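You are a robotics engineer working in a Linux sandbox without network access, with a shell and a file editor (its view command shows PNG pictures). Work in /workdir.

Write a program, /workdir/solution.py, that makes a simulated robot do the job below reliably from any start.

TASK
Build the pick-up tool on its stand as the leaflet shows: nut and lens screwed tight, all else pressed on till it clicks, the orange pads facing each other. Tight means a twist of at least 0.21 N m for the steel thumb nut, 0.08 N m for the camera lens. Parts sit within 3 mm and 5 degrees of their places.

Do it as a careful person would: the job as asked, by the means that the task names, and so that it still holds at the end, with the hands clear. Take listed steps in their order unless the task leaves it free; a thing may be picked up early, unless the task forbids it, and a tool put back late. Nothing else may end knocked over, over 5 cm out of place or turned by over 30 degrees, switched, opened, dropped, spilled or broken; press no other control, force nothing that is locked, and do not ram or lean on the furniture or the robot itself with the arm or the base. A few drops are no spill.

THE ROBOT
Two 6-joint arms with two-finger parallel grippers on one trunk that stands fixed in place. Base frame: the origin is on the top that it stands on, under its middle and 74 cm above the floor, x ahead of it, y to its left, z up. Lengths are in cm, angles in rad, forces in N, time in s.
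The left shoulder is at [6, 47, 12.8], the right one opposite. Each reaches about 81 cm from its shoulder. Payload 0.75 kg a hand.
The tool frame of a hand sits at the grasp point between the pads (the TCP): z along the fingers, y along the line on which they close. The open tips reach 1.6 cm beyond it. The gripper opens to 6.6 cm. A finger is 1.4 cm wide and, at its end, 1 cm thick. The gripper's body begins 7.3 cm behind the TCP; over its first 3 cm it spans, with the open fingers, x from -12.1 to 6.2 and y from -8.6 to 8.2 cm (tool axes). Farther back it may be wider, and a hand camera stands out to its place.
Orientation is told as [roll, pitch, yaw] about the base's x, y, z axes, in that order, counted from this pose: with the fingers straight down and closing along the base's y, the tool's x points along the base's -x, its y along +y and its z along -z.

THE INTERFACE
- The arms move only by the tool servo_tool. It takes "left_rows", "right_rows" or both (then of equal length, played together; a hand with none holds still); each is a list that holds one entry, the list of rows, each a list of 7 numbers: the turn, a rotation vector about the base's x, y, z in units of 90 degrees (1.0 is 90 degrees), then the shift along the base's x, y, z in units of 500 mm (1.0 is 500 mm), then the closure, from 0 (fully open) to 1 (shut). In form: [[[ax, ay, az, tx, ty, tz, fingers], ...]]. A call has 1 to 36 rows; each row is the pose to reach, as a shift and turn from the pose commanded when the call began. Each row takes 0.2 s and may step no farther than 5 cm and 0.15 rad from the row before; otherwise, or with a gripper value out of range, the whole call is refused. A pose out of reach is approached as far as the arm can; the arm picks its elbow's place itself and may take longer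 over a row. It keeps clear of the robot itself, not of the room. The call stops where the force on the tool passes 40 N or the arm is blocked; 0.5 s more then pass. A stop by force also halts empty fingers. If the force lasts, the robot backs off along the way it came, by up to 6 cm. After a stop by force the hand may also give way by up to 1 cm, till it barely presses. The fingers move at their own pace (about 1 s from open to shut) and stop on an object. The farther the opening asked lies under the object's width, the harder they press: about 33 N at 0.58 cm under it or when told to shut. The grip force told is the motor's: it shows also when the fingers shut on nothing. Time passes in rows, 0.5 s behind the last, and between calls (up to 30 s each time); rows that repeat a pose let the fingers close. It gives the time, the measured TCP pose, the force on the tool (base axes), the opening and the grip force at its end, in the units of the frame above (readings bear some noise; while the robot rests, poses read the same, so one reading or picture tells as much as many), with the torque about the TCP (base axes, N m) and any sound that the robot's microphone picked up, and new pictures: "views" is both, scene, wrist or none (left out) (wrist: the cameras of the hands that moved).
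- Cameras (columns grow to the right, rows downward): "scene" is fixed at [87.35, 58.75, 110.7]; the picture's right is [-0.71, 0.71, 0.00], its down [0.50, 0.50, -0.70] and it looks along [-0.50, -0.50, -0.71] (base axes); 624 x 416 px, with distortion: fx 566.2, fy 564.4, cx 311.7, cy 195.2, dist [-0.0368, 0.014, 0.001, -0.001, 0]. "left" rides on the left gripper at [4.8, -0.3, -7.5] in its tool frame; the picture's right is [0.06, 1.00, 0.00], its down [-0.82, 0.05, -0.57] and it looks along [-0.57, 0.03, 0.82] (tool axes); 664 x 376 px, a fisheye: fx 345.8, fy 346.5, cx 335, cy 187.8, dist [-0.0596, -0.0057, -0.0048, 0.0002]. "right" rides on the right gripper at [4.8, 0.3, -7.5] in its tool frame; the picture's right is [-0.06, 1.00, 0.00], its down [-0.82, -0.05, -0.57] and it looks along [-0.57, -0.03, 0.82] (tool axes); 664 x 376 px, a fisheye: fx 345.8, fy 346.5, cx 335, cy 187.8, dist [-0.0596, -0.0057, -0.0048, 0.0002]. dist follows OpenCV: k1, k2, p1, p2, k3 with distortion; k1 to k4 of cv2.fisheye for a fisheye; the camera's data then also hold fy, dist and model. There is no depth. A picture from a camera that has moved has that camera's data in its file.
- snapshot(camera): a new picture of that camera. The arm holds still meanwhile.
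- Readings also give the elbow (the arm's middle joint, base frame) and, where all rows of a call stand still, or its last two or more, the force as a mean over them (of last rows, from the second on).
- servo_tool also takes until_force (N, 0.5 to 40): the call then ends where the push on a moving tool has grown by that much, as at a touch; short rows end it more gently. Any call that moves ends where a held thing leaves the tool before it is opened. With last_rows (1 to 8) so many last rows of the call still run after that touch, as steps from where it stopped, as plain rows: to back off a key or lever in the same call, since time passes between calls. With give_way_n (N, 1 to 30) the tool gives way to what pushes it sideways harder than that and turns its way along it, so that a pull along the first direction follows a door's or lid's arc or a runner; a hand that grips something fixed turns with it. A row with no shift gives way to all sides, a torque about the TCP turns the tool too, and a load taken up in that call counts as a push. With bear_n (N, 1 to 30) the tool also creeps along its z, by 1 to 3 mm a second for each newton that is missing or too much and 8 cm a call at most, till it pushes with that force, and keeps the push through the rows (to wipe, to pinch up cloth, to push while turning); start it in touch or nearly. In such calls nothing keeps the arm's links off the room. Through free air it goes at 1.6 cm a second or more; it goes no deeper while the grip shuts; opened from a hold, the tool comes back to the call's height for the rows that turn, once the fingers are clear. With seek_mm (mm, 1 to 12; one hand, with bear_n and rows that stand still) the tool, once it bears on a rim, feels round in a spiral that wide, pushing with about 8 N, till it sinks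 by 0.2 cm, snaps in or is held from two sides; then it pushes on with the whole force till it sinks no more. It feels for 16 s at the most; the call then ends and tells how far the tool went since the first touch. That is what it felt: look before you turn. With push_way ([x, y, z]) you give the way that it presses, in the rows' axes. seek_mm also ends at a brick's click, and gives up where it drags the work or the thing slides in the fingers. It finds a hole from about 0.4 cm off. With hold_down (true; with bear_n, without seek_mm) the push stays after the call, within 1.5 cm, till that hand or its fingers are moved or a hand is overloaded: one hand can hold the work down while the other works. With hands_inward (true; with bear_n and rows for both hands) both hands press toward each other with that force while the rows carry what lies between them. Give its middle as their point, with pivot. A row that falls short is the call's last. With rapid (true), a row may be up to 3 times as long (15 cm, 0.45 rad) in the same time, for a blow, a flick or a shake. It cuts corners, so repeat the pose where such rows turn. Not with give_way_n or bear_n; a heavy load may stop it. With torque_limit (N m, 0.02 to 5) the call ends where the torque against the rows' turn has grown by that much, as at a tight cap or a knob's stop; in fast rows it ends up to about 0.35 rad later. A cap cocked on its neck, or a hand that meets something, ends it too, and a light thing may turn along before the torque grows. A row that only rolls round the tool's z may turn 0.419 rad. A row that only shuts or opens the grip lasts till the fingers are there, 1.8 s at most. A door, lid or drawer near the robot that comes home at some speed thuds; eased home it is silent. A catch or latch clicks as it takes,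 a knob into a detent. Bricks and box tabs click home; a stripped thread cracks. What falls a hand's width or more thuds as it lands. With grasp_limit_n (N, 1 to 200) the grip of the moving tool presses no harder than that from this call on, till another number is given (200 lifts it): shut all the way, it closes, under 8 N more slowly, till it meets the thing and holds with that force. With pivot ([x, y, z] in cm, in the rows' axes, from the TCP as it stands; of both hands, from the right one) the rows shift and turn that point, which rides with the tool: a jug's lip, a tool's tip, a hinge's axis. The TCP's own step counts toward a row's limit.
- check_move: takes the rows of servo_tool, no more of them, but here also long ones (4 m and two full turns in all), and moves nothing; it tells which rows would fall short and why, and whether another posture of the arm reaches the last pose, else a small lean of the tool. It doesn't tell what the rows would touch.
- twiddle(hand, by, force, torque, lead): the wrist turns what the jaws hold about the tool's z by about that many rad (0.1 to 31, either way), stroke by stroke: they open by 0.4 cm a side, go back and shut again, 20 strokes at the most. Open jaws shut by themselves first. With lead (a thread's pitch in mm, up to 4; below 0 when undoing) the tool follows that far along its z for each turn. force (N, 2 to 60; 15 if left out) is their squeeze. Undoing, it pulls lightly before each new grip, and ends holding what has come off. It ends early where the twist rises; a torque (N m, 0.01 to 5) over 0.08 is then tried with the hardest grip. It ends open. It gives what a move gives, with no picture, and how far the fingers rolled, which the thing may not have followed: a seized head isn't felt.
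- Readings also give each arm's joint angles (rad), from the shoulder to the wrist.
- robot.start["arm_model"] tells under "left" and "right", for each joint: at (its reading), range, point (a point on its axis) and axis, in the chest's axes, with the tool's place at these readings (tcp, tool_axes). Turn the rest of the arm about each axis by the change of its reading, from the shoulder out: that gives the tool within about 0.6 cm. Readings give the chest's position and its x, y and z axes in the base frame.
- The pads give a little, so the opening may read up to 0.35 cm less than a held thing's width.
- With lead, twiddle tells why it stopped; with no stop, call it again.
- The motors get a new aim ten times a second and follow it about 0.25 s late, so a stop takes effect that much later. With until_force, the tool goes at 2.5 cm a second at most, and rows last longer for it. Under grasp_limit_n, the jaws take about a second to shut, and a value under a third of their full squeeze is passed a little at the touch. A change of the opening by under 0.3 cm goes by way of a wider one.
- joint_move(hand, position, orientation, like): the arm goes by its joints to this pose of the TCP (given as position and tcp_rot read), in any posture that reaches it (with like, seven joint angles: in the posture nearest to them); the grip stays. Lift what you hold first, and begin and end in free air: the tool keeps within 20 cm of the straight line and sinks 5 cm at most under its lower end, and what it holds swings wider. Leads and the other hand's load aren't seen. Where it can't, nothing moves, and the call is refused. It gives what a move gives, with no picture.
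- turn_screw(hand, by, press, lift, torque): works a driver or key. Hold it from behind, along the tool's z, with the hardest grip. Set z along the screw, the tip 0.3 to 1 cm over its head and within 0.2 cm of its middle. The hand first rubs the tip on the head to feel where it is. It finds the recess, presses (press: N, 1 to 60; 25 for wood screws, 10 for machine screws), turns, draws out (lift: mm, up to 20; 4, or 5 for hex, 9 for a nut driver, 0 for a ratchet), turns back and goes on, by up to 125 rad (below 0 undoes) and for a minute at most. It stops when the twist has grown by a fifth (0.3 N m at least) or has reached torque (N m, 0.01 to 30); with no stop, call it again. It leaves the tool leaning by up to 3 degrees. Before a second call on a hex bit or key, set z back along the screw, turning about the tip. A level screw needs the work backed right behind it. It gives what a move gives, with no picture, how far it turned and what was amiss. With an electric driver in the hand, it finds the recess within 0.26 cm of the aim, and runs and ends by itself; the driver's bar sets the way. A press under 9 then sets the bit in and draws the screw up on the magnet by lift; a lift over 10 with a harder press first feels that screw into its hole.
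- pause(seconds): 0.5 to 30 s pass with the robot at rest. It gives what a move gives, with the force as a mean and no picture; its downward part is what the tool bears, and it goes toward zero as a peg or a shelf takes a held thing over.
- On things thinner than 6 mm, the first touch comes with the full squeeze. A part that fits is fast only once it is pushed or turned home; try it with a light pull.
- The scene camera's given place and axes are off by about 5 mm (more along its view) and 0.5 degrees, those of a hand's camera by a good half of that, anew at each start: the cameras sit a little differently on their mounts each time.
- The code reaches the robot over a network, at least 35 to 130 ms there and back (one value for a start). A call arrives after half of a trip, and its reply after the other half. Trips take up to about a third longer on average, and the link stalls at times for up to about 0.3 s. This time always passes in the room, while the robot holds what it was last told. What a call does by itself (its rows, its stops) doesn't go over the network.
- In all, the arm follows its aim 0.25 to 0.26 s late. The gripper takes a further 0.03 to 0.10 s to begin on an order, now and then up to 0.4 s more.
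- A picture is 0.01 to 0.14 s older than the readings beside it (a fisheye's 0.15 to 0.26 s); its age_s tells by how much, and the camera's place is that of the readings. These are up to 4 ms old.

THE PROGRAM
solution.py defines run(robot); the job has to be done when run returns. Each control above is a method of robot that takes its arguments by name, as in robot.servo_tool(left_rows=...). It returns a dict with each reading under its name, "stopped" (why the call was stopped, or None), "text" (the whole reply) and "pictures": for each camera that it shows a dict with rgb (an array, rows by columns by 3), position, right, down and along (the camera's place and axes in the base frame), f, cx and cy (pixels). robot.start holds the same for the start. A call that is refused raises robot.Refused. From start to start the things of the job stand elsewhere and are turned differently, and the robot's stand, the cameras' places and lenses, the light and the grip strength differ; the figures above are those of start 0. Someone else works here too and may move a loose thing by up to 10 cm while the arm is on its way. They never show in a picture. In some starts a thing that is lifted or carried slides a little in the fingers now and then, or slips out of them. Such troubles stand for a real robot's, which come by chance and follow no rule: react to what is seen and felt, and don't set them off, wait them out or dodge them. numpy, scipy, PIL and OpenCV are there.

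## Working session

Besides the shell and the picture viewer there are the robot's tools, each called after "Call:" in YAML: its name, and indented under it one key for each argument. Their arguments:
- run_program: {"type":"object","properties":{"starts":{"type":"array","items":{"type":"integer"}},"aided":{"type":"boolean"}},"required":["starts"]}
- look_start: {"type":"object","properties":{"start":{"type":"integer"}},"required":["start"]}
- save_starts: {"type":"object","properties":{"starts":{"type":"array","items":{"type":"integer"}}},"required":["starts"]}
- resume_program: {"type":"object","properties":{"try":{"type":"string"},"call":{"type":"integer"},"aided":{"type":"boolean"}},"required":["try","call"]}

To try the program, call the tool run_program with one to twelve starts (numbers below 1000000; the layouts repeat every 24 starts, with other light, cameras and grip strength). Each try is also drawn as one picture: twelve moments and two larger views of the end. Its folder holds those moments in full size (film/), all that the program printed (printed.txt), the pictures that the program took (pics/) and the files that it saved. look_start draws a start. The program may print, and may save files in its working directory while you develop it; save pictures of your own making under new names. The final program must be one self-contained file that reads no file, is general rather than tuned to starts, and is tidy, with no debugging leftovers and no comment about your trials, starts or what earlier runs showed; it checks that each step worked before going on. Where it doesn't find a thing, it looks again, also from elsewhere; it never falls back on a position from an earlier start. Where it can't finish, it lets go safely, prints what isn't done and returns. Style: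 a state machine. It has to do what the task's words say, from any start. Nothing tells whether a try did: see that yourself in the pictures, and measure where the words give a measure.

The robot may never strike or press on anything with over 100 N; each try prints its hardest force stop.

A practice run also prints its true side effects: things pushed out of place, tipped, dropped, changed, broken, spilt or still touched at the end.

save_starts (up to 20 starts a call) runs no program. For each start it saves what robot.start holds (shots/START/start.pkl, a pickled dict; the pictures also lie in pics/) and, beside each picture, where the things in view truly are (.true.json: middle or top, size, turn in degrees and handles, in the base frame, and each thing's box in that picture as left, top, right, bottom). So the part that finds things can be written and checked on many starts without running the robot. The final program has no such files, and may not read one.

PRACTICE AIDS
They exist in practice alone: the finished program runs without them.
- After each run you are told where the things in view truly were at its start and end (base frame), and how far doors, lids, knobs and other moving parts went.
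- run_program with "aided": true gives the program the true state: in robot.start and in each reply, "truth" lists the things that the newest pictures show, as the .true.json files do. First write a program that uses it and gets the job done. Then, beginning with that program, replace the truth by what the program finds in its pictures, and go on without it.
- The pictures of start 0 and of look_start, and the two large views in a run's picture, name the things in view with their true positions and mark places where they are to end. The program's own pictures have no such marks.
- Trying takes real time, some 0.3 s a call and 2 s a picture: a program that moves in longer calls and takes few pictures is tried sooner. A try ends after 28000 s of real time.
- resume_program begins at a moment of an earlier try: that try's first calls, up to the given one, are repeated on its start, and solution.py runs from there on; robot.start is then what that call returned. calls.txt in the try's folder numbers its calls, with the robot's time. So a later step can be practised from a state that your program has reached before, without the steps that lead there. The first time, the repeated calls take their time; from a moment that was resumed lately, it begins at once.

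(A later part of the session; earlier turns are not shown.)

```bash
cd /workdir; cat src/f_arm.py src/g_measure.py
```

```text
# ----------------------------------------------------------------------------------------
# An arm: readings, its camera, and motion in spite of soft joints
# ----------------------------------------------------------------------------------------

FULL_OPENING = 6.6
TIP = 1.5
MOST_ROWS = 36


class Trouble(Exception):
    """A step did not go as it should."""


class Arm:
    DEAD_BAND = np.array([5, 10, 4.5, 3, 2.5, 5]) * 1e-3
    STIFFNESS = np.array([85, 265, 227, 48, 42, 10.4])
    OFFSETS = np.array([1.5, 1.5, 1.5, 1.5, 1.5, 4.0]) * DEG
    WOBBLE = np.array([0.06, 0.08, 0.08, 0.15, 0.15, 0.2]) * DEG

    def __init__(self, robot, side, belief):
        self.robot, self.side, self.belief = robot, side, belief
        self.sign = 1 if side == "left" else -1
        self.shoulder = np.array([6.0, 47.0 * self.sign, 12.8])
        self.lens = Lens(robot.start["pictures"][side])
        axes = np.array([[0.06 * self.sign, 0.998, 0], [-0.817, 0.049 * self.sign, -0.575],
                         [-0.574, 0.034 * self.sign, 0.818]]).T
        self.mount = pose((4.75, -0.29 * self.sign, -7.55), Rotation.from_matrix(axes).as_matrix())
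        self.offsets, self.wobble, self.lead, self.sag = np.zeros((4, 6))
        self.closure, self.q, self.held, self.width = 0.0, None, None, 0.0
        self.snaps = self.pops = 0
        belief.reset(self, block_diag(np.diag(self.OFFSETS ** 2), np.diag(self.WOBBLE ** 2), spread(0.3, 0.25)))
        self.take(robot.start)
        self.aim = joints_for(self.shoulder, pose(robot.start[side + "_position"], DOWN))
        self.free = True

    def correct(self, change):
        self.offsets = self.offsets + change[:6]
        self.wobble = self.wobble + change[6:12]
        self.mount = moved(self.mount, change[12:])

    def take(self, reply):
        """Notes the readings; the farther the joints have moved, the less is known of their wobble."""
        side = self.side
        rotation = Rotation.from_euler("xyz", reply[side + "_tcp_rot"]).as_matrix() @ DOWN
        q = joints_for(self.shoulder, pose(reply[side + "_position"], rotation))
        if self.q is not None:
            way = np.abs(q - self.q)
            kept = np.exp(-way / 0.15 - way.max() / 0.6)
            self.wobble = self.wobble * kept
            noise = np.r_[np.ones(6) * way.max() * (0.015 * DEG) ** 2, (1 - kept ** 2) * self.WOBBLE ** 2, np.zeros(6)]
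            self.belief.evolve(self, np.r_[np.ones(6), kept, np.ones(6)], np.diag(noise))
        self.q, self.reply = q, reply
        self.opening = reply[side + "_gripper_width"]
        return reply

    @property
    def tool(self):
        return self.tool_at(self.q)

    def tool_at(self, q):
        return chain(self.shoulder, q + self.offsets + self.wobble)[0]

    def joints(self, tool):
        """The readings at which the tool truly has this pose."""
        return joints_for(self.shoulder, tool) - self.offsets - self.wobble

    def joint_twists(self, frame):
        """How the tool moves with each joint, as twists in the axes of a frame."""
        _, points, axes = chain(self.shoulder, self.q + self.offsets + self.wobble)
        return adjoint(inverse(frame)) @ np.c_[axes, np.cross(points, axes)].T

    def sight(self, thing):
        """The thing's pose as the camera should see it, and how that depends on what the belief holds."""
        if thing.holder is self:
            seen_at, by_joints = inverse(self.mount) @ thing.at, np.zeros((6, 6))
        else:
            seen_at, by_joints = inverse(self.tool @ self.mount) @ thing.at, self.joint_twists(thing.at)
        return seen_at, {thing: np.eye(6), self: -np.hstack([by_joints, by_joints, adjoint(inverse(seen_at))])}

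    def look(self):
        picture = self.robot.snapshot(camera=self.side)["pictures"][self.side]
        return View(picture, self.lens, self.mount, self.opening)

    def rows(self, path):
        start = chain(self.shoulder, self.aim)[0]
        rows, before = [], np.zeros(3)
        for q in path:
            tool = chain(self.shoulder, q)[0]
            vector = turn_vector(tool[:3, :3] @ start[:3, :3].T)
            before = min(vector, vector - 2 * np.pi * unit(vector), key=lambda v: np.linalg.norm(v - before))
            rows.append(np.r_[before / (np.pi / 2), (tool[:3, 3] - start[:3, 3]) / 50, self.closure].tolist())
        return {self.side + "_rows": [rows]}

    def paced(self, start, stops, share=1.0):
        """The stops, with as many rows between them as keep each step within a share of what a row may take."""
        path = []
        for end in stops:
            tools = [chain(self.shoulder, q)[0] for q in np.linspace(start, end, 2 + int(np.abs(end - start).max() / 0.2))]
            steps = np.array([twist_between(a, b) for a, b in zip(tools, tools[1:])])
            turning = 0.4 if np.abs(end - start)[:5].max() < 1e-9 else 0.14
            longest = max(np.linalg.norm(steps[:, :3], axis=1).max() / turning, np.linalg.norm(steps[:, 3:], axis=1).max() / 4.6)
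            path += list(np.linspace(start, end, 2 + int(len(steps) * longest / share))[1:])
            start = end
        return path

    def play(self, path, **options):
        """Moves the joints' aim along a path; true if it was run to its end."""
        path = self.paced(self.aim, path)
        for first in range(0, len(path), MOST_ROWS):
            part = path[first:first + MOST_ROWS]
            reply = self.take(self.robot.servo_tool(**self.rows(part), views="none", **options))
            stopped = bool(reply["stopped"]) or "out of reach" in reply["text"]
            self.aim, self.free = self.q if stopped else part[-1], False
            heard = reply.get("heard") or ""
            self.snaps, self.pops = self.snaps + heard.count("snap"), self.pops + heard.count("pop")
            if self.held and (self.opening < 0.55 * self.width or "left the tool" in (reply["stopped"] or "")):
                raise Trouble(f"the {self.part_with().kind} slipped out of the {self.side} hand")
            if stopped:
                return False
        return True

    def part_with(self):
        """Notes that the hand no longer holds its part; gives the part."""
        part, self.held = self.held, None
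        part.at, part.holder = self.tool @ part.at, None
        return part

    def aims(self, path):
        """The aims that take the joints along a path: ahead of them by their sag and their dead band."""
        if self.free:
            self.sag = self.aim - self.q - self.lead
        aims = []
        for before, q in zip([self.q] + path, path):
            self.lead = np.clip(self.lead + 3 * (q - before), -self.DEAD_BAND, self.DEAD_BAND)
            aims.append(q + self.lead + self.sag)
        return aims

    def follow(self, path, holds=1, **options):
        """Moves the joints along a path in free air; true if they got to its end."""
        aims = self.aims(path)
        self.free = self.play(aims + aims[-1:] * holds, **options)
        return self.free

    def load(self, force):
        """How far the aim must be from the joints for the hand to push with a force."""
        return force @ self.joint_twists(pose(self.tool[:3, 3]))[3:] / 100 / self.STIFFNESS

    def nudge(self, shift, yaw=0.0):
        """The joints' change for a short shift of the fingertips by the shoulder's lift and the wrist alone.

        Unlike a straight move, it keeps its line even where a joint sticks or the hand is held up.
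        """
        joints, change = [1, 3, 4, 5], np.zeros(6)
        twists = self.joint_twists(pose(apply(self.tool, Z * TIP)))
        change[joints] = np.linalg.solve(twists[2:, joints], np.r_[yaw, shift])
        return change

    def ramp(self, aim, rows, holds=1, **options):
        return self.play(list(np.linspace(self.aim, aim, rows + 1)[1:]) + [aim] * holds, **options)

    def roll(self, angle, rows=1, holds=0, **options):
        return self.ramp(self.aim + np.r_[np.zeros(5), angle], rows, holds, **options)

    def reset_aim(self):
        """Makes the aim known again by naming a pose outright."""
        goal = chain(self.shoulder, self.q + self.sag)[0]
        angles = Rotation.from_matrix(goal[:3, :3] @ DOWN).as_euler("xyz")
        aim = self.q + self.sag
        self.take(self.robot.joint_move(hand=self.side, position=goal[:3, 3].tolist(), orientation=angles.tolist(),
                                        like=list(self.reply[self.side + "_joint angles"])))
        self.aim, self.free = aim, False

    def line(self, goal, step, start=None):
        """Joint readings along a straight line to a pose."""
        start = self.tool if start is None else start
        shift, turning = goal[:3, 3] - start[:3, 3], turn_vector(goal[:3, :3] @ start[:3, :3].T)
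        n = int(max(np.linalg.norm(shift) / step, np.linalg.norm(turning) / 0.11)) + 1
        return [self.joints(pose(start[:3, 3] + shift * k / n, turn(turning * k / n) @ start[:3, :3]))
                for k in range(1, n + 1)]

    def glide(self, goal, step=3.0, **options):
        return self.follow(self.line(goal, step), **options)

    def can_follow(self, path):
        few = [path[k] + self.sag for k in np.unique(np.linspace(0, len(path) - 1, 30).astype(int))]
        try:
            return "every row is in reach" in self.robot.check_move(**self.rows(few))["text"]
        except self.robot.Refused:
            return False

    def hold(self, rows, **options):
        free = self.free
        done = self.play([self.aim] * rows, **options)
        self.free = free and done
        return done

    def grip(self, opening, **options):
        self.set_jaws(opening)
        return self.hold(1, **options)

    def set_jaws(self, opening):
        """Sets the opening that the next rows ask for."""
        self.closure = float(np.clip(1 - opening / FULL_OPENING, 0, 1))

    # Moves near and in touch

    def reaching(self, point, tip=Z * TIP):
        """The hand's pose, shifted so that a point of it lies at a point of the room."""
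        return pose(point - apply(self.tool, tip)) @ self.tool

    def miss(self, goal):
        """The shift that the fingertips, or the foot of what they hold, still lack to a pose."""
        foot = self.held.at[:3, 3] if self.held else Z * TIP
        return apply(goal, foot) - apply(self.tool, foot)

    def hover(self, goal, height):
        """Goes to where the shoulder's lift alone will bring the hand down to a pose, and comes there from above."""
        high, low = (self.joints(goal) + self.nudge(Z * h) for h in (height + 1.5, height))
        rows = len(self.line(raised(goal, height + 1.5), 0.5))
        self.follow([*np.linspace(self.q, high, rows + 1)[1:], *np.linspace(high, low, 6)[1:]], holds=1)

    def steer(self, goal, drop, guided):
        """The joints' change that lets the hand down and halves its sideways miss; a guided hand is left some slack."""
        aside, yaw = self.miss(goal)[:2], yaw_of(goal @ inverse(self.tool))
        aside = unit(aside) * max(0, np.linalg.norm(aside) - 0.1 * guided)
        return self.nudge(np.r_[aside / 2, -drop], np.sign(yaw) * max(0, abs(yaw) - 0.015 * guided) / 2)

    def sink(self, goal, guide=0.0):
        """Lets the hand down in short steps; true if it got to a pose or something clicked.

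        Below the height of the guide, what it holds is led by what it enters.
        """
        snaps, lowest, patience = self.snaps, -self.miss(goal)[2], 8
        while (height := -self.miss(goal)[2]) > 0.06 and self.snaps == snaps:
            if height < lowest - 0.1:
                lowest, patience = height, max(patience, 5)
            if not patience or not self.ramp(self.aim + self.steer(goal, 0.2 * (patience > 2), height < guide), 2, 0):
                return False
            patience -= 1
        return True

    def press(self, goal, most):
        """Pushes down ever harder, with at most this force, till something clicks or the hand is at a pose."""
        rest, snaps, height, force = self.aim, self.snaps, -self.miss(goal)[2], 3
        while force <= most and height > 0 and self.snaps == snaps:
            if not self.ramp(rest + self.load(-Z * force), 2):
                break
            before, height = height, -self.miss(goal)[2]
            rest = rest + self.steer(goal, before - height, True)
            force += 3 * (before - height < 0.1)
        self.ramp(rest, 2, 0)
# ----------------------------------------------------------------------------------------
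# Measuring with a hand's camera
# ----------------------------------------------------------------------------------------


def model_doubt(shape, seen_at):
    """What a fit may be off by however many edge points agree."""
    middle = pose((shape.low + shape.high) / 2)
    ray = inverse(seen_at @ middle)[:3, 3]
    distance, ray = np.linalg.norm(ray), unit(ray)
    pixel = distance / 346
    share = (0.3 * pixel + 0.008) / (shape.high - shape.low).max()
    shifts = np.eye(3) * (0.25 * pixel + 0.005) ** 2 + np.outer(ray, ray) * (distance * share) ** 2
    return adjoint(middle) @ block_diag(np.eye(3) * (1.5 * share) ** 2, shifts) @ adjoint(middle).T


def in_view(view, shape, seen_at):
    """The share of a shape's bounding box that the picture shows."""
    grid = np.stack(np.meshgrid(*np.linspace(shape.low, shape.high, 4).T), -1).reshape(-1, 3)
    return sample(view.clear, view.lens.project(apply(seen_at, grid)), cv2.INTER_NEAREST).mean()


def try_fit(arm, view, thing, others=(), extra_doubt=0):
    guess, jacobians = arm.sight(thing)
    doubt = arm.belief.doubt(jacobians) + model_doubt(thing.shape, guess) + extra_doubt
    by_twist = pixel_jacobian(arm.lens, guess, np.array([(thing.shape.low + thing.shape.high) / 2]))[0]
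    reach = 3 * np.sqrt(np.linalg.eigvalsh(by_twist @ doubt @ by_twist.T)[-1])
    hiders = [(other.shape, arm.sight(other)[0]) for other in others if other is not thing]
    return Fit(view, thing.shape, guess, doubt, min(reach, 45) * (reach > 4), hiders,
               thing.holder is None and thing.base is None)


def take_in(arm, thing, fit):
    guess, jacobians = arm.sight(thing)
    soften = np.linalg.inv(np.eye(6) + fit.information @ model_doubt(thing.shape, guess))
    pull = fit.information @ twist_between(guess, fit.seen_at) + fit.pull
    arm.belief.learn(jacobians, soften @ fit.information, soften @ pull)


FINGER_EDGES = np.array([[(0.91, 0, 1.5), (-0.09, 0, 1.5)], [(-0.09, 0, 1.5), (-0.86, 0, -3.0)],
                         [(1.75, 1.08, -2.0), (0.91, 0.06, 1.5)]])


def sight_fingers(arm, view):
    """Finds how the camera sits on the hand from the outline of the open fingers; true if it matched."""
    ends = np.vstack([FINGER_EDGES + (0, arm.opening / 2, 0), (FINGER_EDGES + (0, arm.opening / 2, 0))[:, ::-1] * (1, -1, 1)])
    share = np.linspace(0.12, 0.88, 14)[:, None, None]
    points = (ends[:, 0] + share * (ends[:, 1] - ends[:, 0])).reshape(-1, 3)
    along = np.tile(ends[:, 1] - ends[:, 0], (len(share), 1))
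    dark = cv2.GaussianBlur(np.minimum(view.image.mean(2), 105), (0, 0), 0.6)
    seen_at = guess = inverse(arm.mount)
    jacobians = {arm: np.hstack([np.zeros((6, 12)), -adjoint(arm.mount)])}
    prior = np.linalg.inv(4 * arm.belief.doubt(jacobians))
    for reach in (24, 16, 10, 6, 4, 2, 2):
        pixels = arm.lens.project(apply(seen_at, points))
        normals = unit(arm.lens.project(apply(seen_at, points + 0.01 * along)) - pixels)[:, ::-1] * (1, -1)
        offsets = np.arange(-reach, reach + 0.1, 0.25)
        at = pixels[:, None] + normals[:, None] * offsets[:, None]
        step = sample(dark, at - 0.7 * normals[:, None]) - sample(dark, at + 0.7 * normals[:, None])
        miss, sharp = offsets[step.argmax(1)], step.max(1) > 7
        jacobian = np.einsum("nk,nkj->nj", normals, pixel_jacobian(arm.lens, seen_at, points))
        scaled = jacobian.T * sharp / (1 + (miss / (0.4 * reach)) ** 2)
        information = scaled @ jacobian
        seen_at = moved(seen_at, np.linalg.solve(information + prior, scaled @ miss + prior @ twist_between(seen_at, guess)))
    if np.mean(sharp & (np.abs(miss) < 0.8)) < 0.8:
        return False
    information = np.linalg.solve(np.eye(6) + information @ spread(0.6, 0.04), information)
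    arm.belief.learn(jacobians, information, information @ twist_between(guess, seen_at))
    return True


GOOD_FIT = 0.45


def resting_doubt(at, tilt, yaw, shift, height):
    """The covariance of a thing's pose from its standard deviations about and along the base's axes."""
    carry = adjoint(pose((0, 0, 0), at[:3, :3].T))
    return carry @ spread([tilt, tilt, yaw], [shift, shift, height]) @ carry.T


def looseness(thing):
    """How far a thing may have slid in the jaws, or been nudged where it stands."""
    if thing.holder is None:
        return resting_doubt(thing.at, *((4, 2, 0.15, 0.25) if thing.base else (0.3, 4, 0.3, 0.03)))
    carry = adjoint(inverse(thing.at))
    return carry @ spread([1, 7, 2], [0.35, 0.04, 0.35]) @ carry.T


def track(arm, view, thing, others, loose=None):
    """Refines the belief on a thing that should be in view; gives the share of its edges that were found."""
    fit = try_fit(arm, view, thing, others)
    if loose is not None:
        wide = try_fit(arm, view, thing, others, loose)
        if wide.support > max(fit.support + 0.04, GOOD_FIT):
            arm.belief.evolve(thing, np.ones(6), loose)
            fit = wide
    if fit.support > GOOD_FIT and fit.count > 8:
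        take_in(arm, thing, fit)
    return fit.support
```

```bash
cd /workdir; cat src/h_plan.py src/g_find.py
```

```text
# ----------------------------------------------------------------------------------------
# Room for the hand, reach, routes and the choice of grips
# ----------------------------------------------------------------------------------------

JOINT_LOW = np.array([-2.95, -1.75, 0.25, -2.9, 0.2, -2.9])
JOINT_HIGH = np.array([2.95, 1.18, 2.86, 2.9, 2.14, 2.9])
ROUND = np.arange(24) * 15 * DEG
HALVES, QUARTERS = ROUND[::12], ROUND[::6]

# How a part is gripped (height of the fingertips on it, yaws of the hand); the turns that leave it looking the
# same; how far above its seat it first meets its counterpart, and below what height it is surely in; and the
# opening with which the fingertips can press on its top.
Handling = namedtuple("Handling", "tips yaws turns entry inside pressing")
HANDLING = {
    "plate": Handling(1.05, ROUND, [0.0], 3.7, 0.6, None),
    "nut": Handling(0.6, ROUND, ROUND, 1.25, 0.95, None),
    "blue coupling": Handling(0.9, ROUND, ROUND, 0.9, 0.75, 0.1),
    "red coupling": Handling(0.9, ROUND, ROUND, 0.9, 0.75, 0.1),
    "vacuum block": Handling(1.0, HALVES, HALVES, 0.6, 0.3, None),
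    "gripper body": Handling(1.8, HALVES, HALVES, 0.6, 0.3, None),
    "camera": Handling(2.2, QUARTERS, QUARTERS, 0.6, 0.3, None),
    "lens": Handling(0.85, ROUND, ROUND, 0.55, 0.48, None),
    "cup": Handling(0.5, ROUND, ROUND, 0.7, 0.55, 0.1),
    "finger": Handling(2.2, HALVES, [0.0], 0.8, 0.6, 0.1),
    "ring light": Handling(0.25, ROUND, ROUND, 1.5, 1.1, 4.0),
    "diffuser": Handling(0.25, ROUND, ROUND, 0.7, 0.55, 4.0),
}
LYING_GRIPS = {"finger": 3.55, "blue coupling": 1.8, "red coupling": 1.8, "cup": 1.4, "gripper body": 3.2, "camera": 3.5}


def downward(x, y, z, yaw, lean=0.0):
    """A tool pose with the camera looking along the yaw; a positive lean swings the fingers back toward it."""
    return pose((x, y, z), turn(Z * yaw) @ turn(Y * lean) @ DOWN)


def raised(p, height):
    return flat(0, 0, height) @ p


def above(tool, height):
    """The hand lifted, and drawn back if it leans so that its camera would lose sight of what is below."""
    return pose(height * (Z - tool[:3, 2] * (1, 1, 0) * (tool[2, 0] < 0))) @ tool


def top_of(shape, at):
    return at[2, 3] - shape.lowest(-at[:3, :3])


def span(shape, grip):
    """Where the two pads of a hand meet a shape, along the line on which they close."""
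    pad = apply(grip, [(x, 0, z) for x in np.linspace(-0.6, 0.6, 5) for z in np.linspace(-0.6, TIP - 0.05, 12)])
    eyes = apply(grip, [(0, -200, 0), (0, 200, 0)])
    return [side * 200 * (1 - shape.cast(eye, pad - eye)[0].min()) for side, eye in zip((-1, 1), eyes)]


def grips(part, lean):
    """The hand's poses, in the part's frame, that take it as it stands or lies; each with the width held."""
    how, axis = HANDLING[part.kind], part.at[:3, 2]
    yaws = how.yaws + yaw_of(part.at) if abs(axis[2]) > 0.9 else HALVES + np.arctan2(axis[1], axis[0])
    height = how.tips + 0.7 if axis[2] > 0.9 else LYING_GRIPS.get(part.kind, how.tips + 0.7)
    floor = part.at[2, 3] + part.shape.lowest(part.at[:3, :3])
    for yaw in yaws:
        tool = downward(*apply(part.at, (0, 0, height)), yaw, lean) @ flat(0, 0, 0.7 - TIP)
        tool = raised(tool, max(0, floor + 0.15 - apply(tool, jaw_points(2))[:, 2].min()))
        low, high = span(part.shape, inverse(part.at) @ tool)
        if 0.5 < high - low < FULL_OPENING - 0.6:
            yield inverse(part.at) @ tool @ flat(0, (low + high) / 2), high - low


@cache
def jaw_points(opening):
    points = []
    for z in (TIP, 0.9, 0.0, -1.2, -2.4, -3.6, -4.8, -6.0):
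        up = TIP - z
        thickness = np.clip(0.3 + 0.6 * up, 1.0, 3.4)
        xs = np.linspace(min(-0.7, -0.1 - 0.17 * up), 0.9 + (0.24 if z > -3.6 else 0.32) * up, 4)
        points += [(x, side * (opening / 2 + y), z) for x in xs for y in np.linspace(0, thickness, 4) for side in (-1, 1)]
    return np.array(points)


BODY_POINTS = np.array([(x, y, z) for z in (-7.3, -11.0) for x in np.linspace(-12.1, 6.2, 9) for y in (-3.0, 0.0, 3.0)]
                       + [(x, y, z) for z in (-7.3, -11.0) for x in (-3.0, 0.0, 3.0) for y in (-8.6, -6.0, 6.0, 8.6)]
                       + [(x, y, z) for z in (-15, -20) for x in (-3.5, 3.5) for y in (-3.5, 3.5)])


class Obstacles:
    """The things that a hand must keep off, and the surroundings that it should."""

    def __init__(self, things, surroundings):
        self.solids, self.surroundings = [thing.footprint() for thing in things], surroundings

    def room(self, points, stretch=1):
        """The least distance between the points and the things."""
        least = 9.0
        middle = (points.min(0) + points.max(0))[:2] / 2
        radius = np.linalg.norm(points[:, :2] - middle, axis=1).max()
        lowest = points[:, 2].min()
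        for shape, at in self.solids:
            if np.hypot(*(at[:2, 3] - middle)) < radius + shape.radius + 4 and lowest < at[2, 3] + shape.high[2] + 4:
                least = min(least, shape.distance(apply(inverse(at), points), stretch).min())
        return least


def strain(arm, tool):
    """A cost for the joints' nearness to their ends; infinite beyond them."""
    q = arm.joints(tool)
    margin = np.minimum(q - JOINT_LOW, JOINT_HIGH - q)
    if margin.min() < 0:
        return np.inf
    margin[2] = min(q[2] - JOINT_LOW[2], 5 * (JOINT_HIGH[2] - q[2]))
    return np.maximum(0, 1 - margin / (0.3, 0.1, 0.8, 0.3, 0.15, 0.8)) ** 2 @ (1, 1, 4, 1, 1, 1)


def hand_cost(arm, tool, opening, obstacles):
    """A cost for a pose of the hand among the obstacles; infinite where it cannot be."""
    cost = strain(arm, tool)
    body, jaws = apply(tool, BODY_POINTS), apply(tool, jaw_points(round(opening, 1)))
    if cost == np.inf or body[:, 2].min() < 0.3 or jaws[:, 2].min() < -0.1:
        return np.inf
    jaw_room, body_room = obstacles.room(jaws, 3), min(obstacles.room(body), body[:, 2].min())
    if jaw_room < 0.05 or body_room < 0.3:
        return np.inf
    body_room = min(body_room, obstacles.surroundings.room(body))
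    return cost + 9 * max(0, 1 - jaw_room / 1.1) ** 2 + 8 * max(0, 1 - body_room / 4) ** 2


def within_reach(arm, tool):
    """The pose, drawn toward the shoulder if the arm would be stretched there."""
    wrist = tool[:3, 3] - tool[:3, 2] * HAND - arm.shoulder
    allowed = np.sqrt(max(58.8 ** 2 - wrist[2] ** 2, 1.0))
    return flat(*wrist[:2] * min(0, allowed / np.hypot(*wrist[:2]) - 1)) @ tool


def routes(arm, goal, obstacles):
    """Paths of joint readings that take the hand and what it holds over the things to a pose, the best first."""
    points = np.vstack([jaw_points(round(arm.opening, 1))[::5], BODY_POINTS])
    if arm.held:
        points = np.vstack([points, apply(arm.held.at, arm.held.shape.hull)])

    def clearance(q):
        placed = apply(arm.tool_at(q), points)
        return min(obstacles.room(placed), obstacles.surroundings.room(placed), placed[:, 2].min())

    ends = [arm.tool, goal]
    at_ends = [clearance(arm.joints(end)) for end in ends]

    def want(q):
        """How much nearer to the things a pose is than it should be, so far from the route's ends."""
        away = [np.linalg.norm((arm.tool_at(q) - end)[:2, 3]) for end in ends]
        return min(2.5, *(np.array(at_ends) + 0.4 * np.array(away))) - clearance(q)

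    narrow = []
    for detour in (None, (26, 20), (24, 36)):
        for height in (0, 10, 14, 18, 22, 27):
            stops = [raised(end, max(0, height - end[2, 3])) for end in ends]
            if detour:
                middle = arm.tool_at((arm.q + arm.joints(goal)) / 2)
                stops.insert(1, pose((detour[0], detour[1] * arm.sign, max(height, 10)), middle[:3, :3]))
            stops = [within_reach(arm, stop) for stop in stops]
            across = arm.paced(arm.joints(stops[0]), [arm.joints(stop) for stop in stops[1:]], 0.8)
            path = arm.line(stops[0], 3.0) + across + arm.line(goal, 3.0, stops[-1])
            wanting = max(want(q) for q in path)
            if wanting < 0.2:
                yield path
            elif wanting < 2 and min(map(clearance, path)) > min(0.5, *at_ends) - 0.1:
                narrow.append((wanting + 0.2 * len(narrow), path))
    yield from (path for _, path in sorted(narrow, key=lambda entry: entry[0]))
# ----------------------------------------------------------------------------------------
# Finding things: painting the models and comparing them with a picture
# ----------------------------------------------------------------------------------------


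def tint(rgb):
    """Colours as their difference from the bench's, with hue counting for more than brightness."""
    def parts(c):
        total = c.sum(-1, keepdims=True) + 30
        return np.concatenate([0.4 * np.log(total), c @ np.array([[3, -1.5], [0, 3], [-3, -1.5]], c.dtype) / total], -1)
    difference = (parts(rgb) - parts(TABLE_COLOUR)).astype(np.float32)
    return difference / np.sqrt(1 + (difference ** 2).sum(-1, keepdims=True) / 0.8)


FACE_TINTS = tint(FACE_COLOURS)
HINT, SURE = 0.92, 1.1


def paint(shape, at, camera, rays):
    """How far off each of the camera's rays meets the shape, and the tint that it has there."""
    seen_at = inverse(camera) @ at
    reach, piece, face = shape.cast(inverse(seen_at)[:3, 3], rays.reshape(-1, 3) @ seen_at[:3, :3])
    tints = FACE_TINTS[shape.material[piece], 1 * (np.abs(at[2, face]) > 0.7)]
    return reach.reshape(rays.shape[:-1]), tints.reshape(rays.shape)


def symmetry(kind):
    """In how many turns about its axis a thing looks the same."""
    return len(HANDLING[kind].turns) if kind in HANDLING else 1 + (kind == "rest")


@cache
def resting_poses(kind):
    """The ways in which a thing can lie on the bench, turned every way that looks different; upright first."""
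    shape, turns = SHAPES[kind], symmetry(kind)
    middle = shape.middle
    lying = [np.eye(3)] + [turn(X * np.pi)] * (kind in HANDLING)
    for k in (0, 1)[:(kind in HANDLING) + (kind in HANDLING and turns <= 2)]:
        points = np.vstack([np.c_[a[:, k], b[:, 2]] for a in (shape.lows, shape.highs) for b in (shape.lows, shape.highs)])
        hull = cv2.approxPolyDP(cv2.convexHull((points - middle[[k, 2]]).astype(np.float32)), 0.04, True)[:, 0]
        for a, b in zip(hull, np.roll(hull, 1, 0)):
            along = unit(b - a)
            down = np.zeros(3)
            down[[k, 2]] = unit(a - along * (a @ along))
            steady = min(-a @ along, b @ along) > 0.08 * (a @ down[[k, 2]])
            if steady and abs(down[2]) < 0.9 and (turns == 1 or down[k] > 0):
                lying.append(Rotation.align_vectors([-Z], [down])[0].as_matrix())
    poses = []
    for rotation in lying:
        centre = rotation @ middle
        base = pose((-centre[0], -centre[1], -shape.lowest(rotation)), rotation)
        poses.append([flat(0, 0, 0, yaw) @ base for yaw in ROUND[:24 // turns if abs(rotation[2, 2]) > 0.9 else 24]])
    return poses


def overlap(shape, at, other, there):
    """Whether two things would stand in each other's place."""
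    return any(a.distance(apply(inverse(p) @ q, [b.middle]))[0] < 0.3 * b.girth
               for a, p, b, q in ((shape, at, other, there), (other, there, shape, at)))


class Scan:
    """A view, and what of it the things that are known account for."""

    SIDE = 20

    def __init__(self, view, camera, surroundings):
        self.view, self.camera, self.surroundings = view, camera, surroundings
        self.tints = tint(view.image)
        self.backdrop = np.zeros_like(self.tints)
        self.depth = np.full(view.clear.shape, np.inf)
        self.known, self.blurred = [], {}

    def explain(self, shape, at):
        lens = self.view.lens
        points = apply(inverse(self.camera) @ at, shape.hull)
        pixels = lens.project(points[unit(points)[:, 2] > 0.3])
        if len(pixels):
            low, high = np.maximum(pixels.min(0) - 3, 0).astype(int), np.maximum(pixels.max(0) + 3, 0).astype(int)
            window = np.s_[low[1]:high[1], low[0]:high[0]]
            reach, tints = paint(shape, at, self.camera, lens.grid_rays[window])
            self.backdrop[window] = np.where((reach < self.depth[window])[..., None], tints, self.backdrop[window])
            self.depth[window] = np.minimum(self.depth[window], reach)
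        self.known.append((shape, at))
        self.blurred = {}

    def layers(self, pitch):
        """The picture and the backdrop, as blurred as samples so many pixels apart need them."""
        level = round(2 * np.log2(max(pitch, 1)))
        if level not in self.blurred:
            clear = self.view.clear[..., None].astype(np.float32)
            blur = 0.7 * 2 ** (level / 2)
            self.blurred[level] = [cv2.GaussianBlur(layer * clear, (0, 0), width) for layer, width in
                                   ((self.tints, np.sqrt(blur ** 2 - 0.4)), (self.backdrop, np.hypot(blur, 0.6)))]
        return self.blurred[level]

    def blobs(self):
        """Pixels where something stands out from the backdrop on all sides, each with its rough radius."""
        energy = np.clip(np.linalg.norm(np.subtract(*self.layers(1)), axis=2) / 0.3 - 0.3, 0, 1)
        layers = np.dstack([energy, self.view.clear.astype(np.float32)])
        for level in range(1, 6):
            layers = cv2.pyrDown(layers)
            smooth = cv2.GaussianBlur(layers, (0, 0), 2.2, borderType=cv2.BORDER_CONSTANT)
            energy = (smooth[..., 0] + 0.02) / (smooth[..., 1] + 0.05)
            xx, xy, yy = (cv2.Sobel(energy, -1, 2 - k, k) / 4 for k in range(3))
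            response = (-(xx + yy) / 2 - np.hypot((xx - yy) / 2, xy)) * (smooth[..., 1] > 0.5)
            for row, column in np.argwhere((response >= cv2.dilate(response, np.ones((5, 5)))) & (response > 0.015)):
                yield np.array([column, row]) * 2.0 ** level, 3.3 * 2 ** level

    def place(self, pixel, height):
        """Where a thing stands whose middle, so high above its foot, is seen at a pixel."""
        eye, ray = self.camera[:3, 3], self.camera[:3, :3] @ self.view.lens.rays(pixel)
        spot = eye + ray * (height - eye[2]) / min(ray[2], -1e-3)
        floor = max([0] + [40 - shape.cast(apply(inverse(at), (*spot[:2], 40)), -at[2:3, :3])[0][0] for shape, at in self.known
                           if shape.high[2] < 9])
        return np.r_[(eye + ray * (floor + height - eye[2]) / min(ray[2], -1e-3))[:2], floor]

    def match(self, shape, poses, reach=0):
        """Of some poses about one spot, slid over the picture: the best likeness (1 at most), its pose, the slide."""
        lens, back = self.view.lens, inverse(self.camera)
        pixels = lens.project(np.vstack([apply(back @ at, shape.corners) for at in poses]))
        middle, size = (pixels.max(0) + pixels.min(0)) / 2, np.ptp(pixels, axis=0)
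        pitch = max(np.sqrt(size.prod()) / self.SIDE, 0.7)
        counts = np.minimum(size / pitch / 2 + 4, 40).astype(int)
        wide = middle + pitch * np.dstack(np.meshgrid(*(np.arange(-n - reach, n + reach + 1) for n in counts)))
        grid = wide[reach:len(wide) - reach, reach:wide.shape[1] - reach]
        seen, backdrop = (sample(layer, wide) for layer in self.layers(pitch))
        clear = sample(self.view.clear, wide, cv2.INTER_NEAREST).astype(np.float32)[..., None]
        rays, excess = lens.rays(grid), (seen - backdrop) * clear
        hidden = sample(np.minimum(self.depth, 1e3).astype(np.float32), grid, cv2.INTER_NEAREST)

        def dot(a, b):
            return np.einsum("ijk,ijk->ij", a, b)[..., None]

        picture = np.dstack([excess, backdrop * clear, dot(excess, backdrop), dot(backdrop, backdrop) * clear, dot(excess, excess), clear,
                             clear * np.clip(2 - dot(excess, excess) / 0.04, 0, 1)])
        picture = sliding_window_view(picture.transpose(2, 0, 1).copy(), grid.shape[:2], (1, 2)).reshape(11, -1, grid[..., 0].size)
        best = (0.0, poses[0], np.zeros(2))
        for at in poses:
            depth, tints = paint(shape, at, self.camera, rays)
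            solid = (depth < hidden + 0.5).astype(np.float32)
            cover = cv2.GaussianBlur(solid, (0, 0), 0.8).ravel()
            colour = cv2.GaussianBlur(tints * solid[..., None], (0, 0), 0.8).reshape(-1, 3).T
            around = cv2.dilate(solid, cv2.getStructuringElement(cv2.MORPH_ELLIPSE, (7, 7))).ravel()
            agreement = sum(picture[k] @ colour[k] for k in range(3)) - picture[6] @ cover
            expected = (picture[9] @ (colour ** 2).sum(0) + picture[7] @ cover ** 2
                        - 2 * sum(picture[3 + k] @ (colour[k] * cover) for k in range(3)))
            shown = picture[9] @ around / (around.sum() + 1e-6)
            border = around * (cover < 0.02)
            clean = picture[10] @ border / (picture[9] @ border + 0.05 * border.sum() + 1e-6)
            likeness = (2 * agreement / (expected + picture[8] @ around + 1e-3)
                        * np.clip(2.5 * shown - 0.9, 0, 1) * np.minimum(0.5 + 0.7 * clean, 1))
            k = likeness.argmax()
            if likeness[k] > best[0]:
                best = (likeness[k], at, (np.array(divmod(k, 2 * reach + 1)[::-1]) - reach) * pitch)
        return best

    def settle(self, shape, poses, pixel, reach):
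        """The best likeness, and its pose, of a thing that rests in one of these ways near a pixel."""
        spot = self.place(pixel, apply(poses[0], shape.middle)[2])
        likeness, at, slide = self.match(shape, [pose(spot) @ p for p in poses], reach)
        return likeness, pose(-spot) @ at, pixel + slide

    def candidates(self, kinds, upright=True):
        """Likeness, kind and pose for all that the blobs might be, the likeliest first."""
        found = []
        for pixel, radius in self.blobs():
            ray = self.camera[:3, :3] @ self.view.lens.rays(pixel)
            inland = self.surroundings.room(self.place(pixel, 1.5)[None])
            for kind in (kind for kind in kinds if ray[2] < -0.55 and inland > -SHAPES[kind].radius):
                shape = SHAPES[kind]
                size = shape.girth * self.view.lens.focal[0] * -ray[2] / max(self.camera[2, 3] - shape.middle[2], 3)
                for poses in resting_poses(kind)[:1 if upright else None] if 0.5 < size / radius < 1.7 else ():
                    likeness, at, centre = self.settle(shape, poses[::3], pixel, 5)
                    for step in (15 * DEG, 5 * DEG)[:1 + (len(poses) > 1)]:
                        if likeness > 0.45:
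                            turns = [flat(0, 0, 0, k * step) @ at for k in (0, -1, 1)[:len(poses)]]
                            likeness, at, centre = self.settle(shape, turns, centre, 2)
                    if likeness > 0.55:
                        found.append((likeness, kind, pose(self.place(centre, apply(at, shape.middle)[2])) @ at))
        return sorted(found, key=lambda entry: -entry[0])

    def weigh(self, shape, at, doubt):
        """How well a thing near this pose accounts for the picture's colours and edges, and its refined pose."""
        hiders = [(other, inverse(self.camera) @ there) for other, there in self.known
                  if np.linalg.norm((there - at)[:2, 3]) < other.radius + shape.radius + 6]
        best = (0.0, at)
        for search in (0, 12):
            fit = Fit(self.view, shape, inverse(self.camera) @ best[1], doubt, search, hiders, at[2, 3] < 2.5)
            refined = self.camera @ fit.seen_at
            best = max(best, (self.match(shape, [refined])[0] + 0.5 * fit.support, refined), key=lambda entry: entry[0])
            if not 0.9 < best[0] < 1.2 or shape.girth < 2:
                break
        return best

    def sightings(self, kinds, upright=True, least=SURE):
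        """Merit, kind and pose of the things that the picture shows, the clearest first."""
        weighed = []
        for likeness, kind, at in self.candidates(kinds, upright):
            shape = SHAPES[kind]
            if likeness > least - 0.38 and not any(merit > likeness + 0.35 and overlap(shape, at, SHAPES[other], there)
                                           for merit, other, there in weighed):
                middle = pose(apply(at, shape.middle))
                for angle in {"finger": QUARTERS, "plate": HALVES, "stand": HALVES}.get(kind, [0]):
                    turned = middle @ flat(0, 0, 0, angle) @ inverse(middle) @ at
                    merit, refined = self.weigh(shape, turned, resting_doubt(turned, 1.5, 8, 0.5, 0.6))
                    weighed.append((merit, kind, refined))
        kept = []
        for merit, kind, at in sorted(weighed, key=lambda entry: -entry[0]):
            if merit > least and not any(overlap(SHAPES[kind], at, SHAPES[other], there) for _, other, there in kept):
                kept.append((merit, kind, at))
        return kept
```

```bash
cd /workdir; cat src/i_world.py src/j_job.py
```

```text
# ----------------------------------------------------------------------------------------
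# What stands where
# ----------------------------------------------------------------------------------------

STOCK = {kind: 1 for kind in [*HANDLING, "stand", "rest"]} | {"cup": 2, "finger": 2}
Shot = namedtuple("Shot", "arm q view")


class Surroundings:
    """Where the bench should show and does not, something is taken to rise from it like a leaning board."""

    CELLS = np.dstack(np.meshgrid(np.arange(-40.0, 90), np.arange(-80.0, 80), 0.0))
    SLOPE, TOP = 1.8, 28.0

    def __init__(self, shots=(), things=()):
        seen, bench = np.zeros((2, *self.CELLS.shape[:2]), bool)
        for arm, q, view in shots:
            pixels = arm.lens.project(apply(inverse(arm.tool_at(q) @ arm.mount), self.CELLS))
            plain = np.linalg.norm(tint(cv2.GaussianBlur(view.image, (0, 0), 1.5)) * (0.35, 1, 1), axis=2) < 0.13
            plain = sample(plain * view.clear, pixels, cv2.INTER_NEAREST)
            bench |= cv2.morphologyEx(plain, cv2.MORPH_OPEN, np.ones((3, 3))) > 0
            seen |= cv2.erode(sample(view.clear, pixels, cv2.INTER_NEAREST), np.ones((5, 5))) > 0
        for shape, at in (thing.footprint() for thing in things):
            bench |= shape.distance(apply(inverse(at), self.CELLS.reshape(-1, 3))).reshape(bench.shape) < 1.2
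        nearest = tuple(distance_transform_edt(~(seen | bench), return_distances=False, return_indices=True))
        risen = cv2.morphologyEx((seen & ~bench)[nearest].astype(np.uint8), cv2.MORPH_OPEN, np.ones((7, 7)))
        outside, inside = (np.minimum(cv2.distanceTransform(part, cv2.DIST_L2, 5), 99) for part in (1 - risen, risen))
        self.inland = outside - inside

    def room(self, points):
        inland = sample(self.inland, points[:, :2] - self.CELLS[0, 0, :2])
        return np.maximum(inland + points[:, 2] / self.SLOPE, points[:, 2] - self.TOP).min()


class World:
    def __init__(self, robot):
        self.robot, self.belief = robot, Belief()
        self.arms = [Arm(robot, side, self.belief) for side in ("left", "right")]
        self.fixtures = [Thing("pole", flat(0, 0))] + [Thing("arm base", flat(*arm.shoulder[:2])) for arm in self.arms]
        self.things, self.surroundings = [], Surroundings()

    def all_of(self, kind):
        return [thing for thing in self.things if thing.kind == kind]

    def missing(self):
        return [kind for kind, count in STOCK.items() if len(self.all_of(kind)) < count]

    def add(self, kind, at, doubt):
        thing = Thing(kind, at)
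        self.things.append(thing)
        self.belief.reset(thing, doubt)
        return thing

    def drop(self, thing):
        self.things.remove(thing)
        self.belief.forget(thing)

    def discover(self, arm, view):
        """Notes each upright thing that a view shows, as one seen before or as a new one."""
        scan = Scan(view, arm.tool @ arm.mount, self.surroundings)
        sightings = scan.sightings(STOCK)
        for merit, kind, at in sorted(sightings, key=lambda s: (not self.all_of(s[1]), STOCK[s[1]], -s[0])):
            seen_at = inverse(scan.camera) @ at
            fits = [(*self.compare(arm, thing, seen_at), thing) for thing in self.all_of(kind)]
            surprise, start, thing = min(fits, key=lambda entry: entry[0], default=(np.inf, seen_at, None))
            if surprise > 20:
                at, start = arm.tool @ arm.mount @ seen_at, seen_at
                eye = (arm.tool @ arm.mount)[:3, 3]
                foot = eye + (at[:3, 3] - eye) * eye[2] / (eye[2] - at[2, 3])
                thing = self.add(kind, flat(*foot[:2], 0, yaw_of(at)), spread([0.1, 0.1, 20], [4, 4, 0.02 + 0.4 * (kind == "finger")]))
            guess, jacobians = arm.sight(thing)
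            fit = Fit(view, thing.shape, guess, self.belief.doubt(jacobians) + model_doubt(thing.shape, guess), on_table=True, start=start)
            thing.evidence += merit - 1.05
            if fit.support > GOOD_FIT - 0.1:
                take_in(arm, thing, fit)

    def compare(self, arm, thing, seen_at):
        """How surprising it would be that a sighting is of this thing, and the sighting turned as the thing is."""
        guess, jacobians = arm.sight(thing)
        angle = yaw_of(inverse(seen_at) @ guess)
        seen_at = seen_at @ flat(0, 0, 0, angle - wrap(angle, 2 * np.pi / symmetry(thing.kind)))
        miss = twist_between(guess, seen_at)
        ray = inverse(guess)[:3, 3]
        doubt = self.belief.doubt(jacobians) + spread(12, 0.15) + block_diag(np.zeros((3, 3)), np.outer(ray, ray) * 0.03 ** 2)
        return miss @ np.linalg.solve(doubt, miss), seen_at

    def prune(self):
        """Keeps the things that were seen well, and of each kind no more than there are."""
        kept = []
        for thing in sorted(self.things, key=lambda thing: -thing.evidence):
            if (thing.evidence < 0.25 or sum(other.kind == thing.kind for other in kept) >= STOCK[thing.kind]
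                    or any(overlap(thing.shape, thing.at, other.shape, other.at) for other in kept + self.fixtures)):
                self.drop(thing)
            else:
                kept.append(thing)

    def scan(self, shot, but=None):
        """A scan of a picture in which the known things are accounted for."""
        arm, q, view = shot
        scan = Scan(view, arm.tool_at(q) @ arm.mount, self.surroundings)
        for thing in self.things:
            if thing is not but and thing.holder in (None, arm):
                scan.explain(thing.shape, arm.tool_at(q) @ thing.at if thing.holder else thing.at)
        return scan

    def obstacles(self, but=None, more=()):
        standing = [thing for thing in self.things if thing.holder is None and thing is not but]
        return Obstacles([*self.fixtures, *standing, *more], self.surroundings)

    def vacant(self, kind, at):
        """Whether a thing of this kind is missing, and no other stands in this place."""
        return kind in self.missing() and not any(overlap(SHAPES[kind], at, other.shape, other.at)
                                                  for other in self.things + self.fixtures if other.holder is None)

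    def sightings(self, shots, least):
        """What the pictures show of the missing things, however they lie; the clearest first."""
        found = [sighting for shot in shots for sighting in self.scan(shot).sightings(self.missing(), False, least)]
        return sorted(found, key=lambda sighting: -sighting[0])

    def observe(self, arm, loose=()):
        """Takes a picture and refines the belief on the things near by."""
        view = arm.look()
        for thing in self.things:
            thing.support = 0.0
        seen = [(thing, arm.sight(thing)[0]) for thing in self.things if thing.holder in (None, arm)]
        seen = [(thing, np.linalg.norm(at[:3, 3])) for thing, at in seen
                if in_view(view, thing.shape, at) > (0.05 if thing.holder or thing.kind == "plate" else 0.3)]
        for thing, distance in sorted(seen, key=lambda s: (s[0].holder is None, -s[0].shape.radius)):
            if distance < 36:
                near = [other for other, _ in seen if other.holder or not thing.holder and gap(other, thing) < 6]
                thing.support = track(arm, view, thing, near, looseness(thing) if thing.holder or thing in loose else None)
        return Shot(arm, arm.q, view)

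    def merit(self, shot, thing):
        """How well a picture bears out that a thing stands where it is believed to."""
        return self.scan(shot, thing).weigh(thing.shape, thing.at, resting_doubt(thing.at, 0.5, 1, 0.08, 0.08))[0]
# ----------------------------------------------------------------------------------------
# The job, as a state machine
# ----------------------------------------------------------------------------------------

Step = namedtuple("Step", "kind base place")
STEPS = [
    Step("plate", "stand", flat(0, 0, STAND_TOP)),
    Step("nut", "stand", flat(0, 0, STAND_TOP + 2.4)),
    Step("blue coupling", "plate", flat(0.8, -3.8, 0.8)),
    Step("red coupling", "plate", flat(-2.6, -3.8, 0.8)),
    Step("vacuum block", "plate", flat(6.2, 3.3, 0.8)),
    Step("gripper body", "plate", flat(6.2, -1.8, 0.8)),
    Step("camera", "plate", flat(-6.6, 0, 0.8)),
    Step("lens", "camera", flat(0, 0, 4.45)),
    Step("cup", "vacuum block", flat(-1.6, 0, 5.45)),
    Step("cup", "vacuum block", flat(1.6, 0, 5.45)),
    Step("finger", "gripper body", flat(-1.6, 0, 4.05)),
    Step("finger", "gripper body", flat(1.6, 0, 4.05, np.pi)),
    Step("ring light", "lens", flat(0, 0, 2.05)),
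    Step("diffuser", "ring light", flat(0, 0, 0.9)),
]

State = Enum("State", "SURVEY SEARCH CHOOSE PICK SET_DOWN INSERT CHECK PRESS TIGHTEN RESEAT RECOVER PARK END")


class Job:
    """Each state is a method that does its work and gives the next state; any trouble leads to RECOVER."""

    MOST_TROUBLES = 12

    def __init__(self, robot):
        self.cell = Cell(robot)
        self.mounted, self.spots, self.suspects = [], [], []
        self.plan = self.home = None
        self.troubles, self.pushes, self.surveyed, self.fast = 0, 0, False, False

    def run(self, state=State.SURVEY):
        while state is not State.END:
            try:
                state = getattr(self, state.name.lower())()
            except (Trouble, self.cell.robot.Refused) as trouble:
                print(f"Trouble: {trouble}.")
                self.troubles += 1
                state = State.RECOVER if self.troubles < self.MOST_TROUBLES + 4 else State.END
        left = [step.kind for step in STEPS[len(self.mounted):]]
        if left:
            print("Not mounted:", ", ".join(left))
        if self.unclipped() > 0:
            print("Not all the mounted parts are clicked in.")
        elif not left:
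            print("The tool is built.")

    def unclipped(self):
        """How many of the mounted parts have come unclipped, by the sounds that were heard."""
        return sum(clicks(part.kind) for part in self.mounted) - sum(arm.snaps - arm.pops for arm in self.cell.arms)

    def lose(self, part):
        """Gives up the belief on where a part is, so that it will be searched for."""
        if part in self.cell.things:
            self.cell.drop(part)
            self.spots.append(part.at[:3, 3] * (1, 1, 0))

    def survey(self):
        self.cell.survey()
        self.surveyed = True
        return State.SEARCH

    def search(self):
        self.cell.search(self.spots)
        self.spots = []
        needed = {kind for step in STEPS[len(self.mounted):] for kind in (step.kind, step.base)}
        lost = needed.intersection(self.cell.missing())
        if lost:
            print("Not found:", ", ".join(sorted(lost)))
        return State.PARK if lost else State.CHOOSE

    def choose(self):
        self.plan = None
        if self.unclipped() > 0:
            return State.RESEAT
        if len(self.mounted) == len(STEPS) or self.troubles >= self.MOST_TROUBLES:
            return State.PARK
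        cell, step = self.cell, STEPS[len(self.mounted)]
        parts = [part for part in cell.all_of(step.kind) if part not in self.mounted]
        base = cell.all_of(step.base)[0]
        plans = (list(filter(None, (cell.plan_mounting(part, base, step.place) for part in parts)))
                 or list(filter(None, map(cell.plan_moving, parts))))
        if not plans:
            self.troubles += 4
            for part in parts:
                self.lose(part)
            raise Trouble(f"no hand can get at the {step.kind}")
        self.plan = min(plans, key=lambda plan: plan.cost)
        return State.PICK

    def pick(self):
        self.plan.part.base = None
        self.cell.approach(self.plan, SURE - 0.05 - 0.04 * min(self.troubles, 4))
        self.home = Seat(None, self.plan.part.at)
        self.cell.lift(self.plan)
        return State.INSERT if self.plan.seat.base else State.SET_DOWN

    def set_down(self):
        self.cell.set_down(self.plan.arm, self.plan.seat)
        self.lose(self.plan.part)
        self.troubles += 1
        return State.SEARCH

    def insert(self):
        cell, arm, part, seat = self.cell, self.plan.arm, self.plan.part, self.plan.seat
        self.suspects, self.pushes = seat.base.stack() + [part], 0
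        self.fast = cell.insert(arm, seat) or part.kind == "plate"
        cell.withdraw(arm, cell.let_go(arm, seat, resting_height(part.kind)))
        return State.CHECK

    def check(self):
        """A part that sits in its place is made fast if it is not yet; any other is taken up anew."""
        part = self.plan.part
        height = 0.3 if self.fast else HANDLING[part.kind].inside + 0.1
        if not self.cell.sits(self.plan.arm, part, self.plan.seat, height) or not self.fast and self.pushes == 2:
            print(f"Trouble: the {part.kind} does not sit in its place.")
            self.troubles, part.base = self.troubles + 2, None
            if part.support < GOOD_FIT:
                self.lose(part)
            return State.SEARCH
        if not self.fast:
            return State.TIGHTEN if part.kind in THREADS else State.PRESS
        self.mounted.append(part)
        self.troubles, self.cell.failed = 0, []
        return State.CHOOSE

    def press(self):
        self.pushes += 1
        self.fast = self.cell.push_home(self.plan.arm, self.plan.part)
        return State.CHECK

    def tighten(self):
        self.cell.screw(self.plan.arm, self.plan.part, self.plan.seat)
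        self.fast = True
        return State.CHECK

    def reseat(self):
        self.suspects = [part for part in self.suspects if part in self.mounted and clicks(part.kind)]
        if not self.suspects:
            return State.PARK
        part = self.suspects.pop(0)
        plan = self.cell.plan_mounting(part, part.base, STEPS[self.mounted.index(part)].place)
        if plan:
            self.cell.reseat(plan)
        return State.CHOOSE

    def recover(self):
        cell, plan = self.cell, self.plan
        for arm in cell.arms:
            cell.back_off(arm)
        if plan and plan.arm.held:
            if self.troubles % 4 == 0 or self.troubles >= self.MOST_TROUBLES:
                self.plan = plan._replace(seat=self.home)
                cell.failed.append((plan.arm, self.home.at() @ plan.grip))
            return State.INSERT if self.plan.seat.base else State.SET_DOWN
        if self.troubles >= self.MOST_TROUBLES:
            return State.PARK
        if plan and plan.part in cell.things:
            if plan.part.base:
                return State.CHECK
            cell.failed.append((plan.arm, plan.part.at @ plan.grip))
            self.lose(plan.part)
        return State.SEARCH if self.surveyed else State.SURVEY

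    def park(self):
        for arm in self.cell.arms:
            self.cell.park(arm)
        return State.END


def run(robot):
    Job(robot).run()
```

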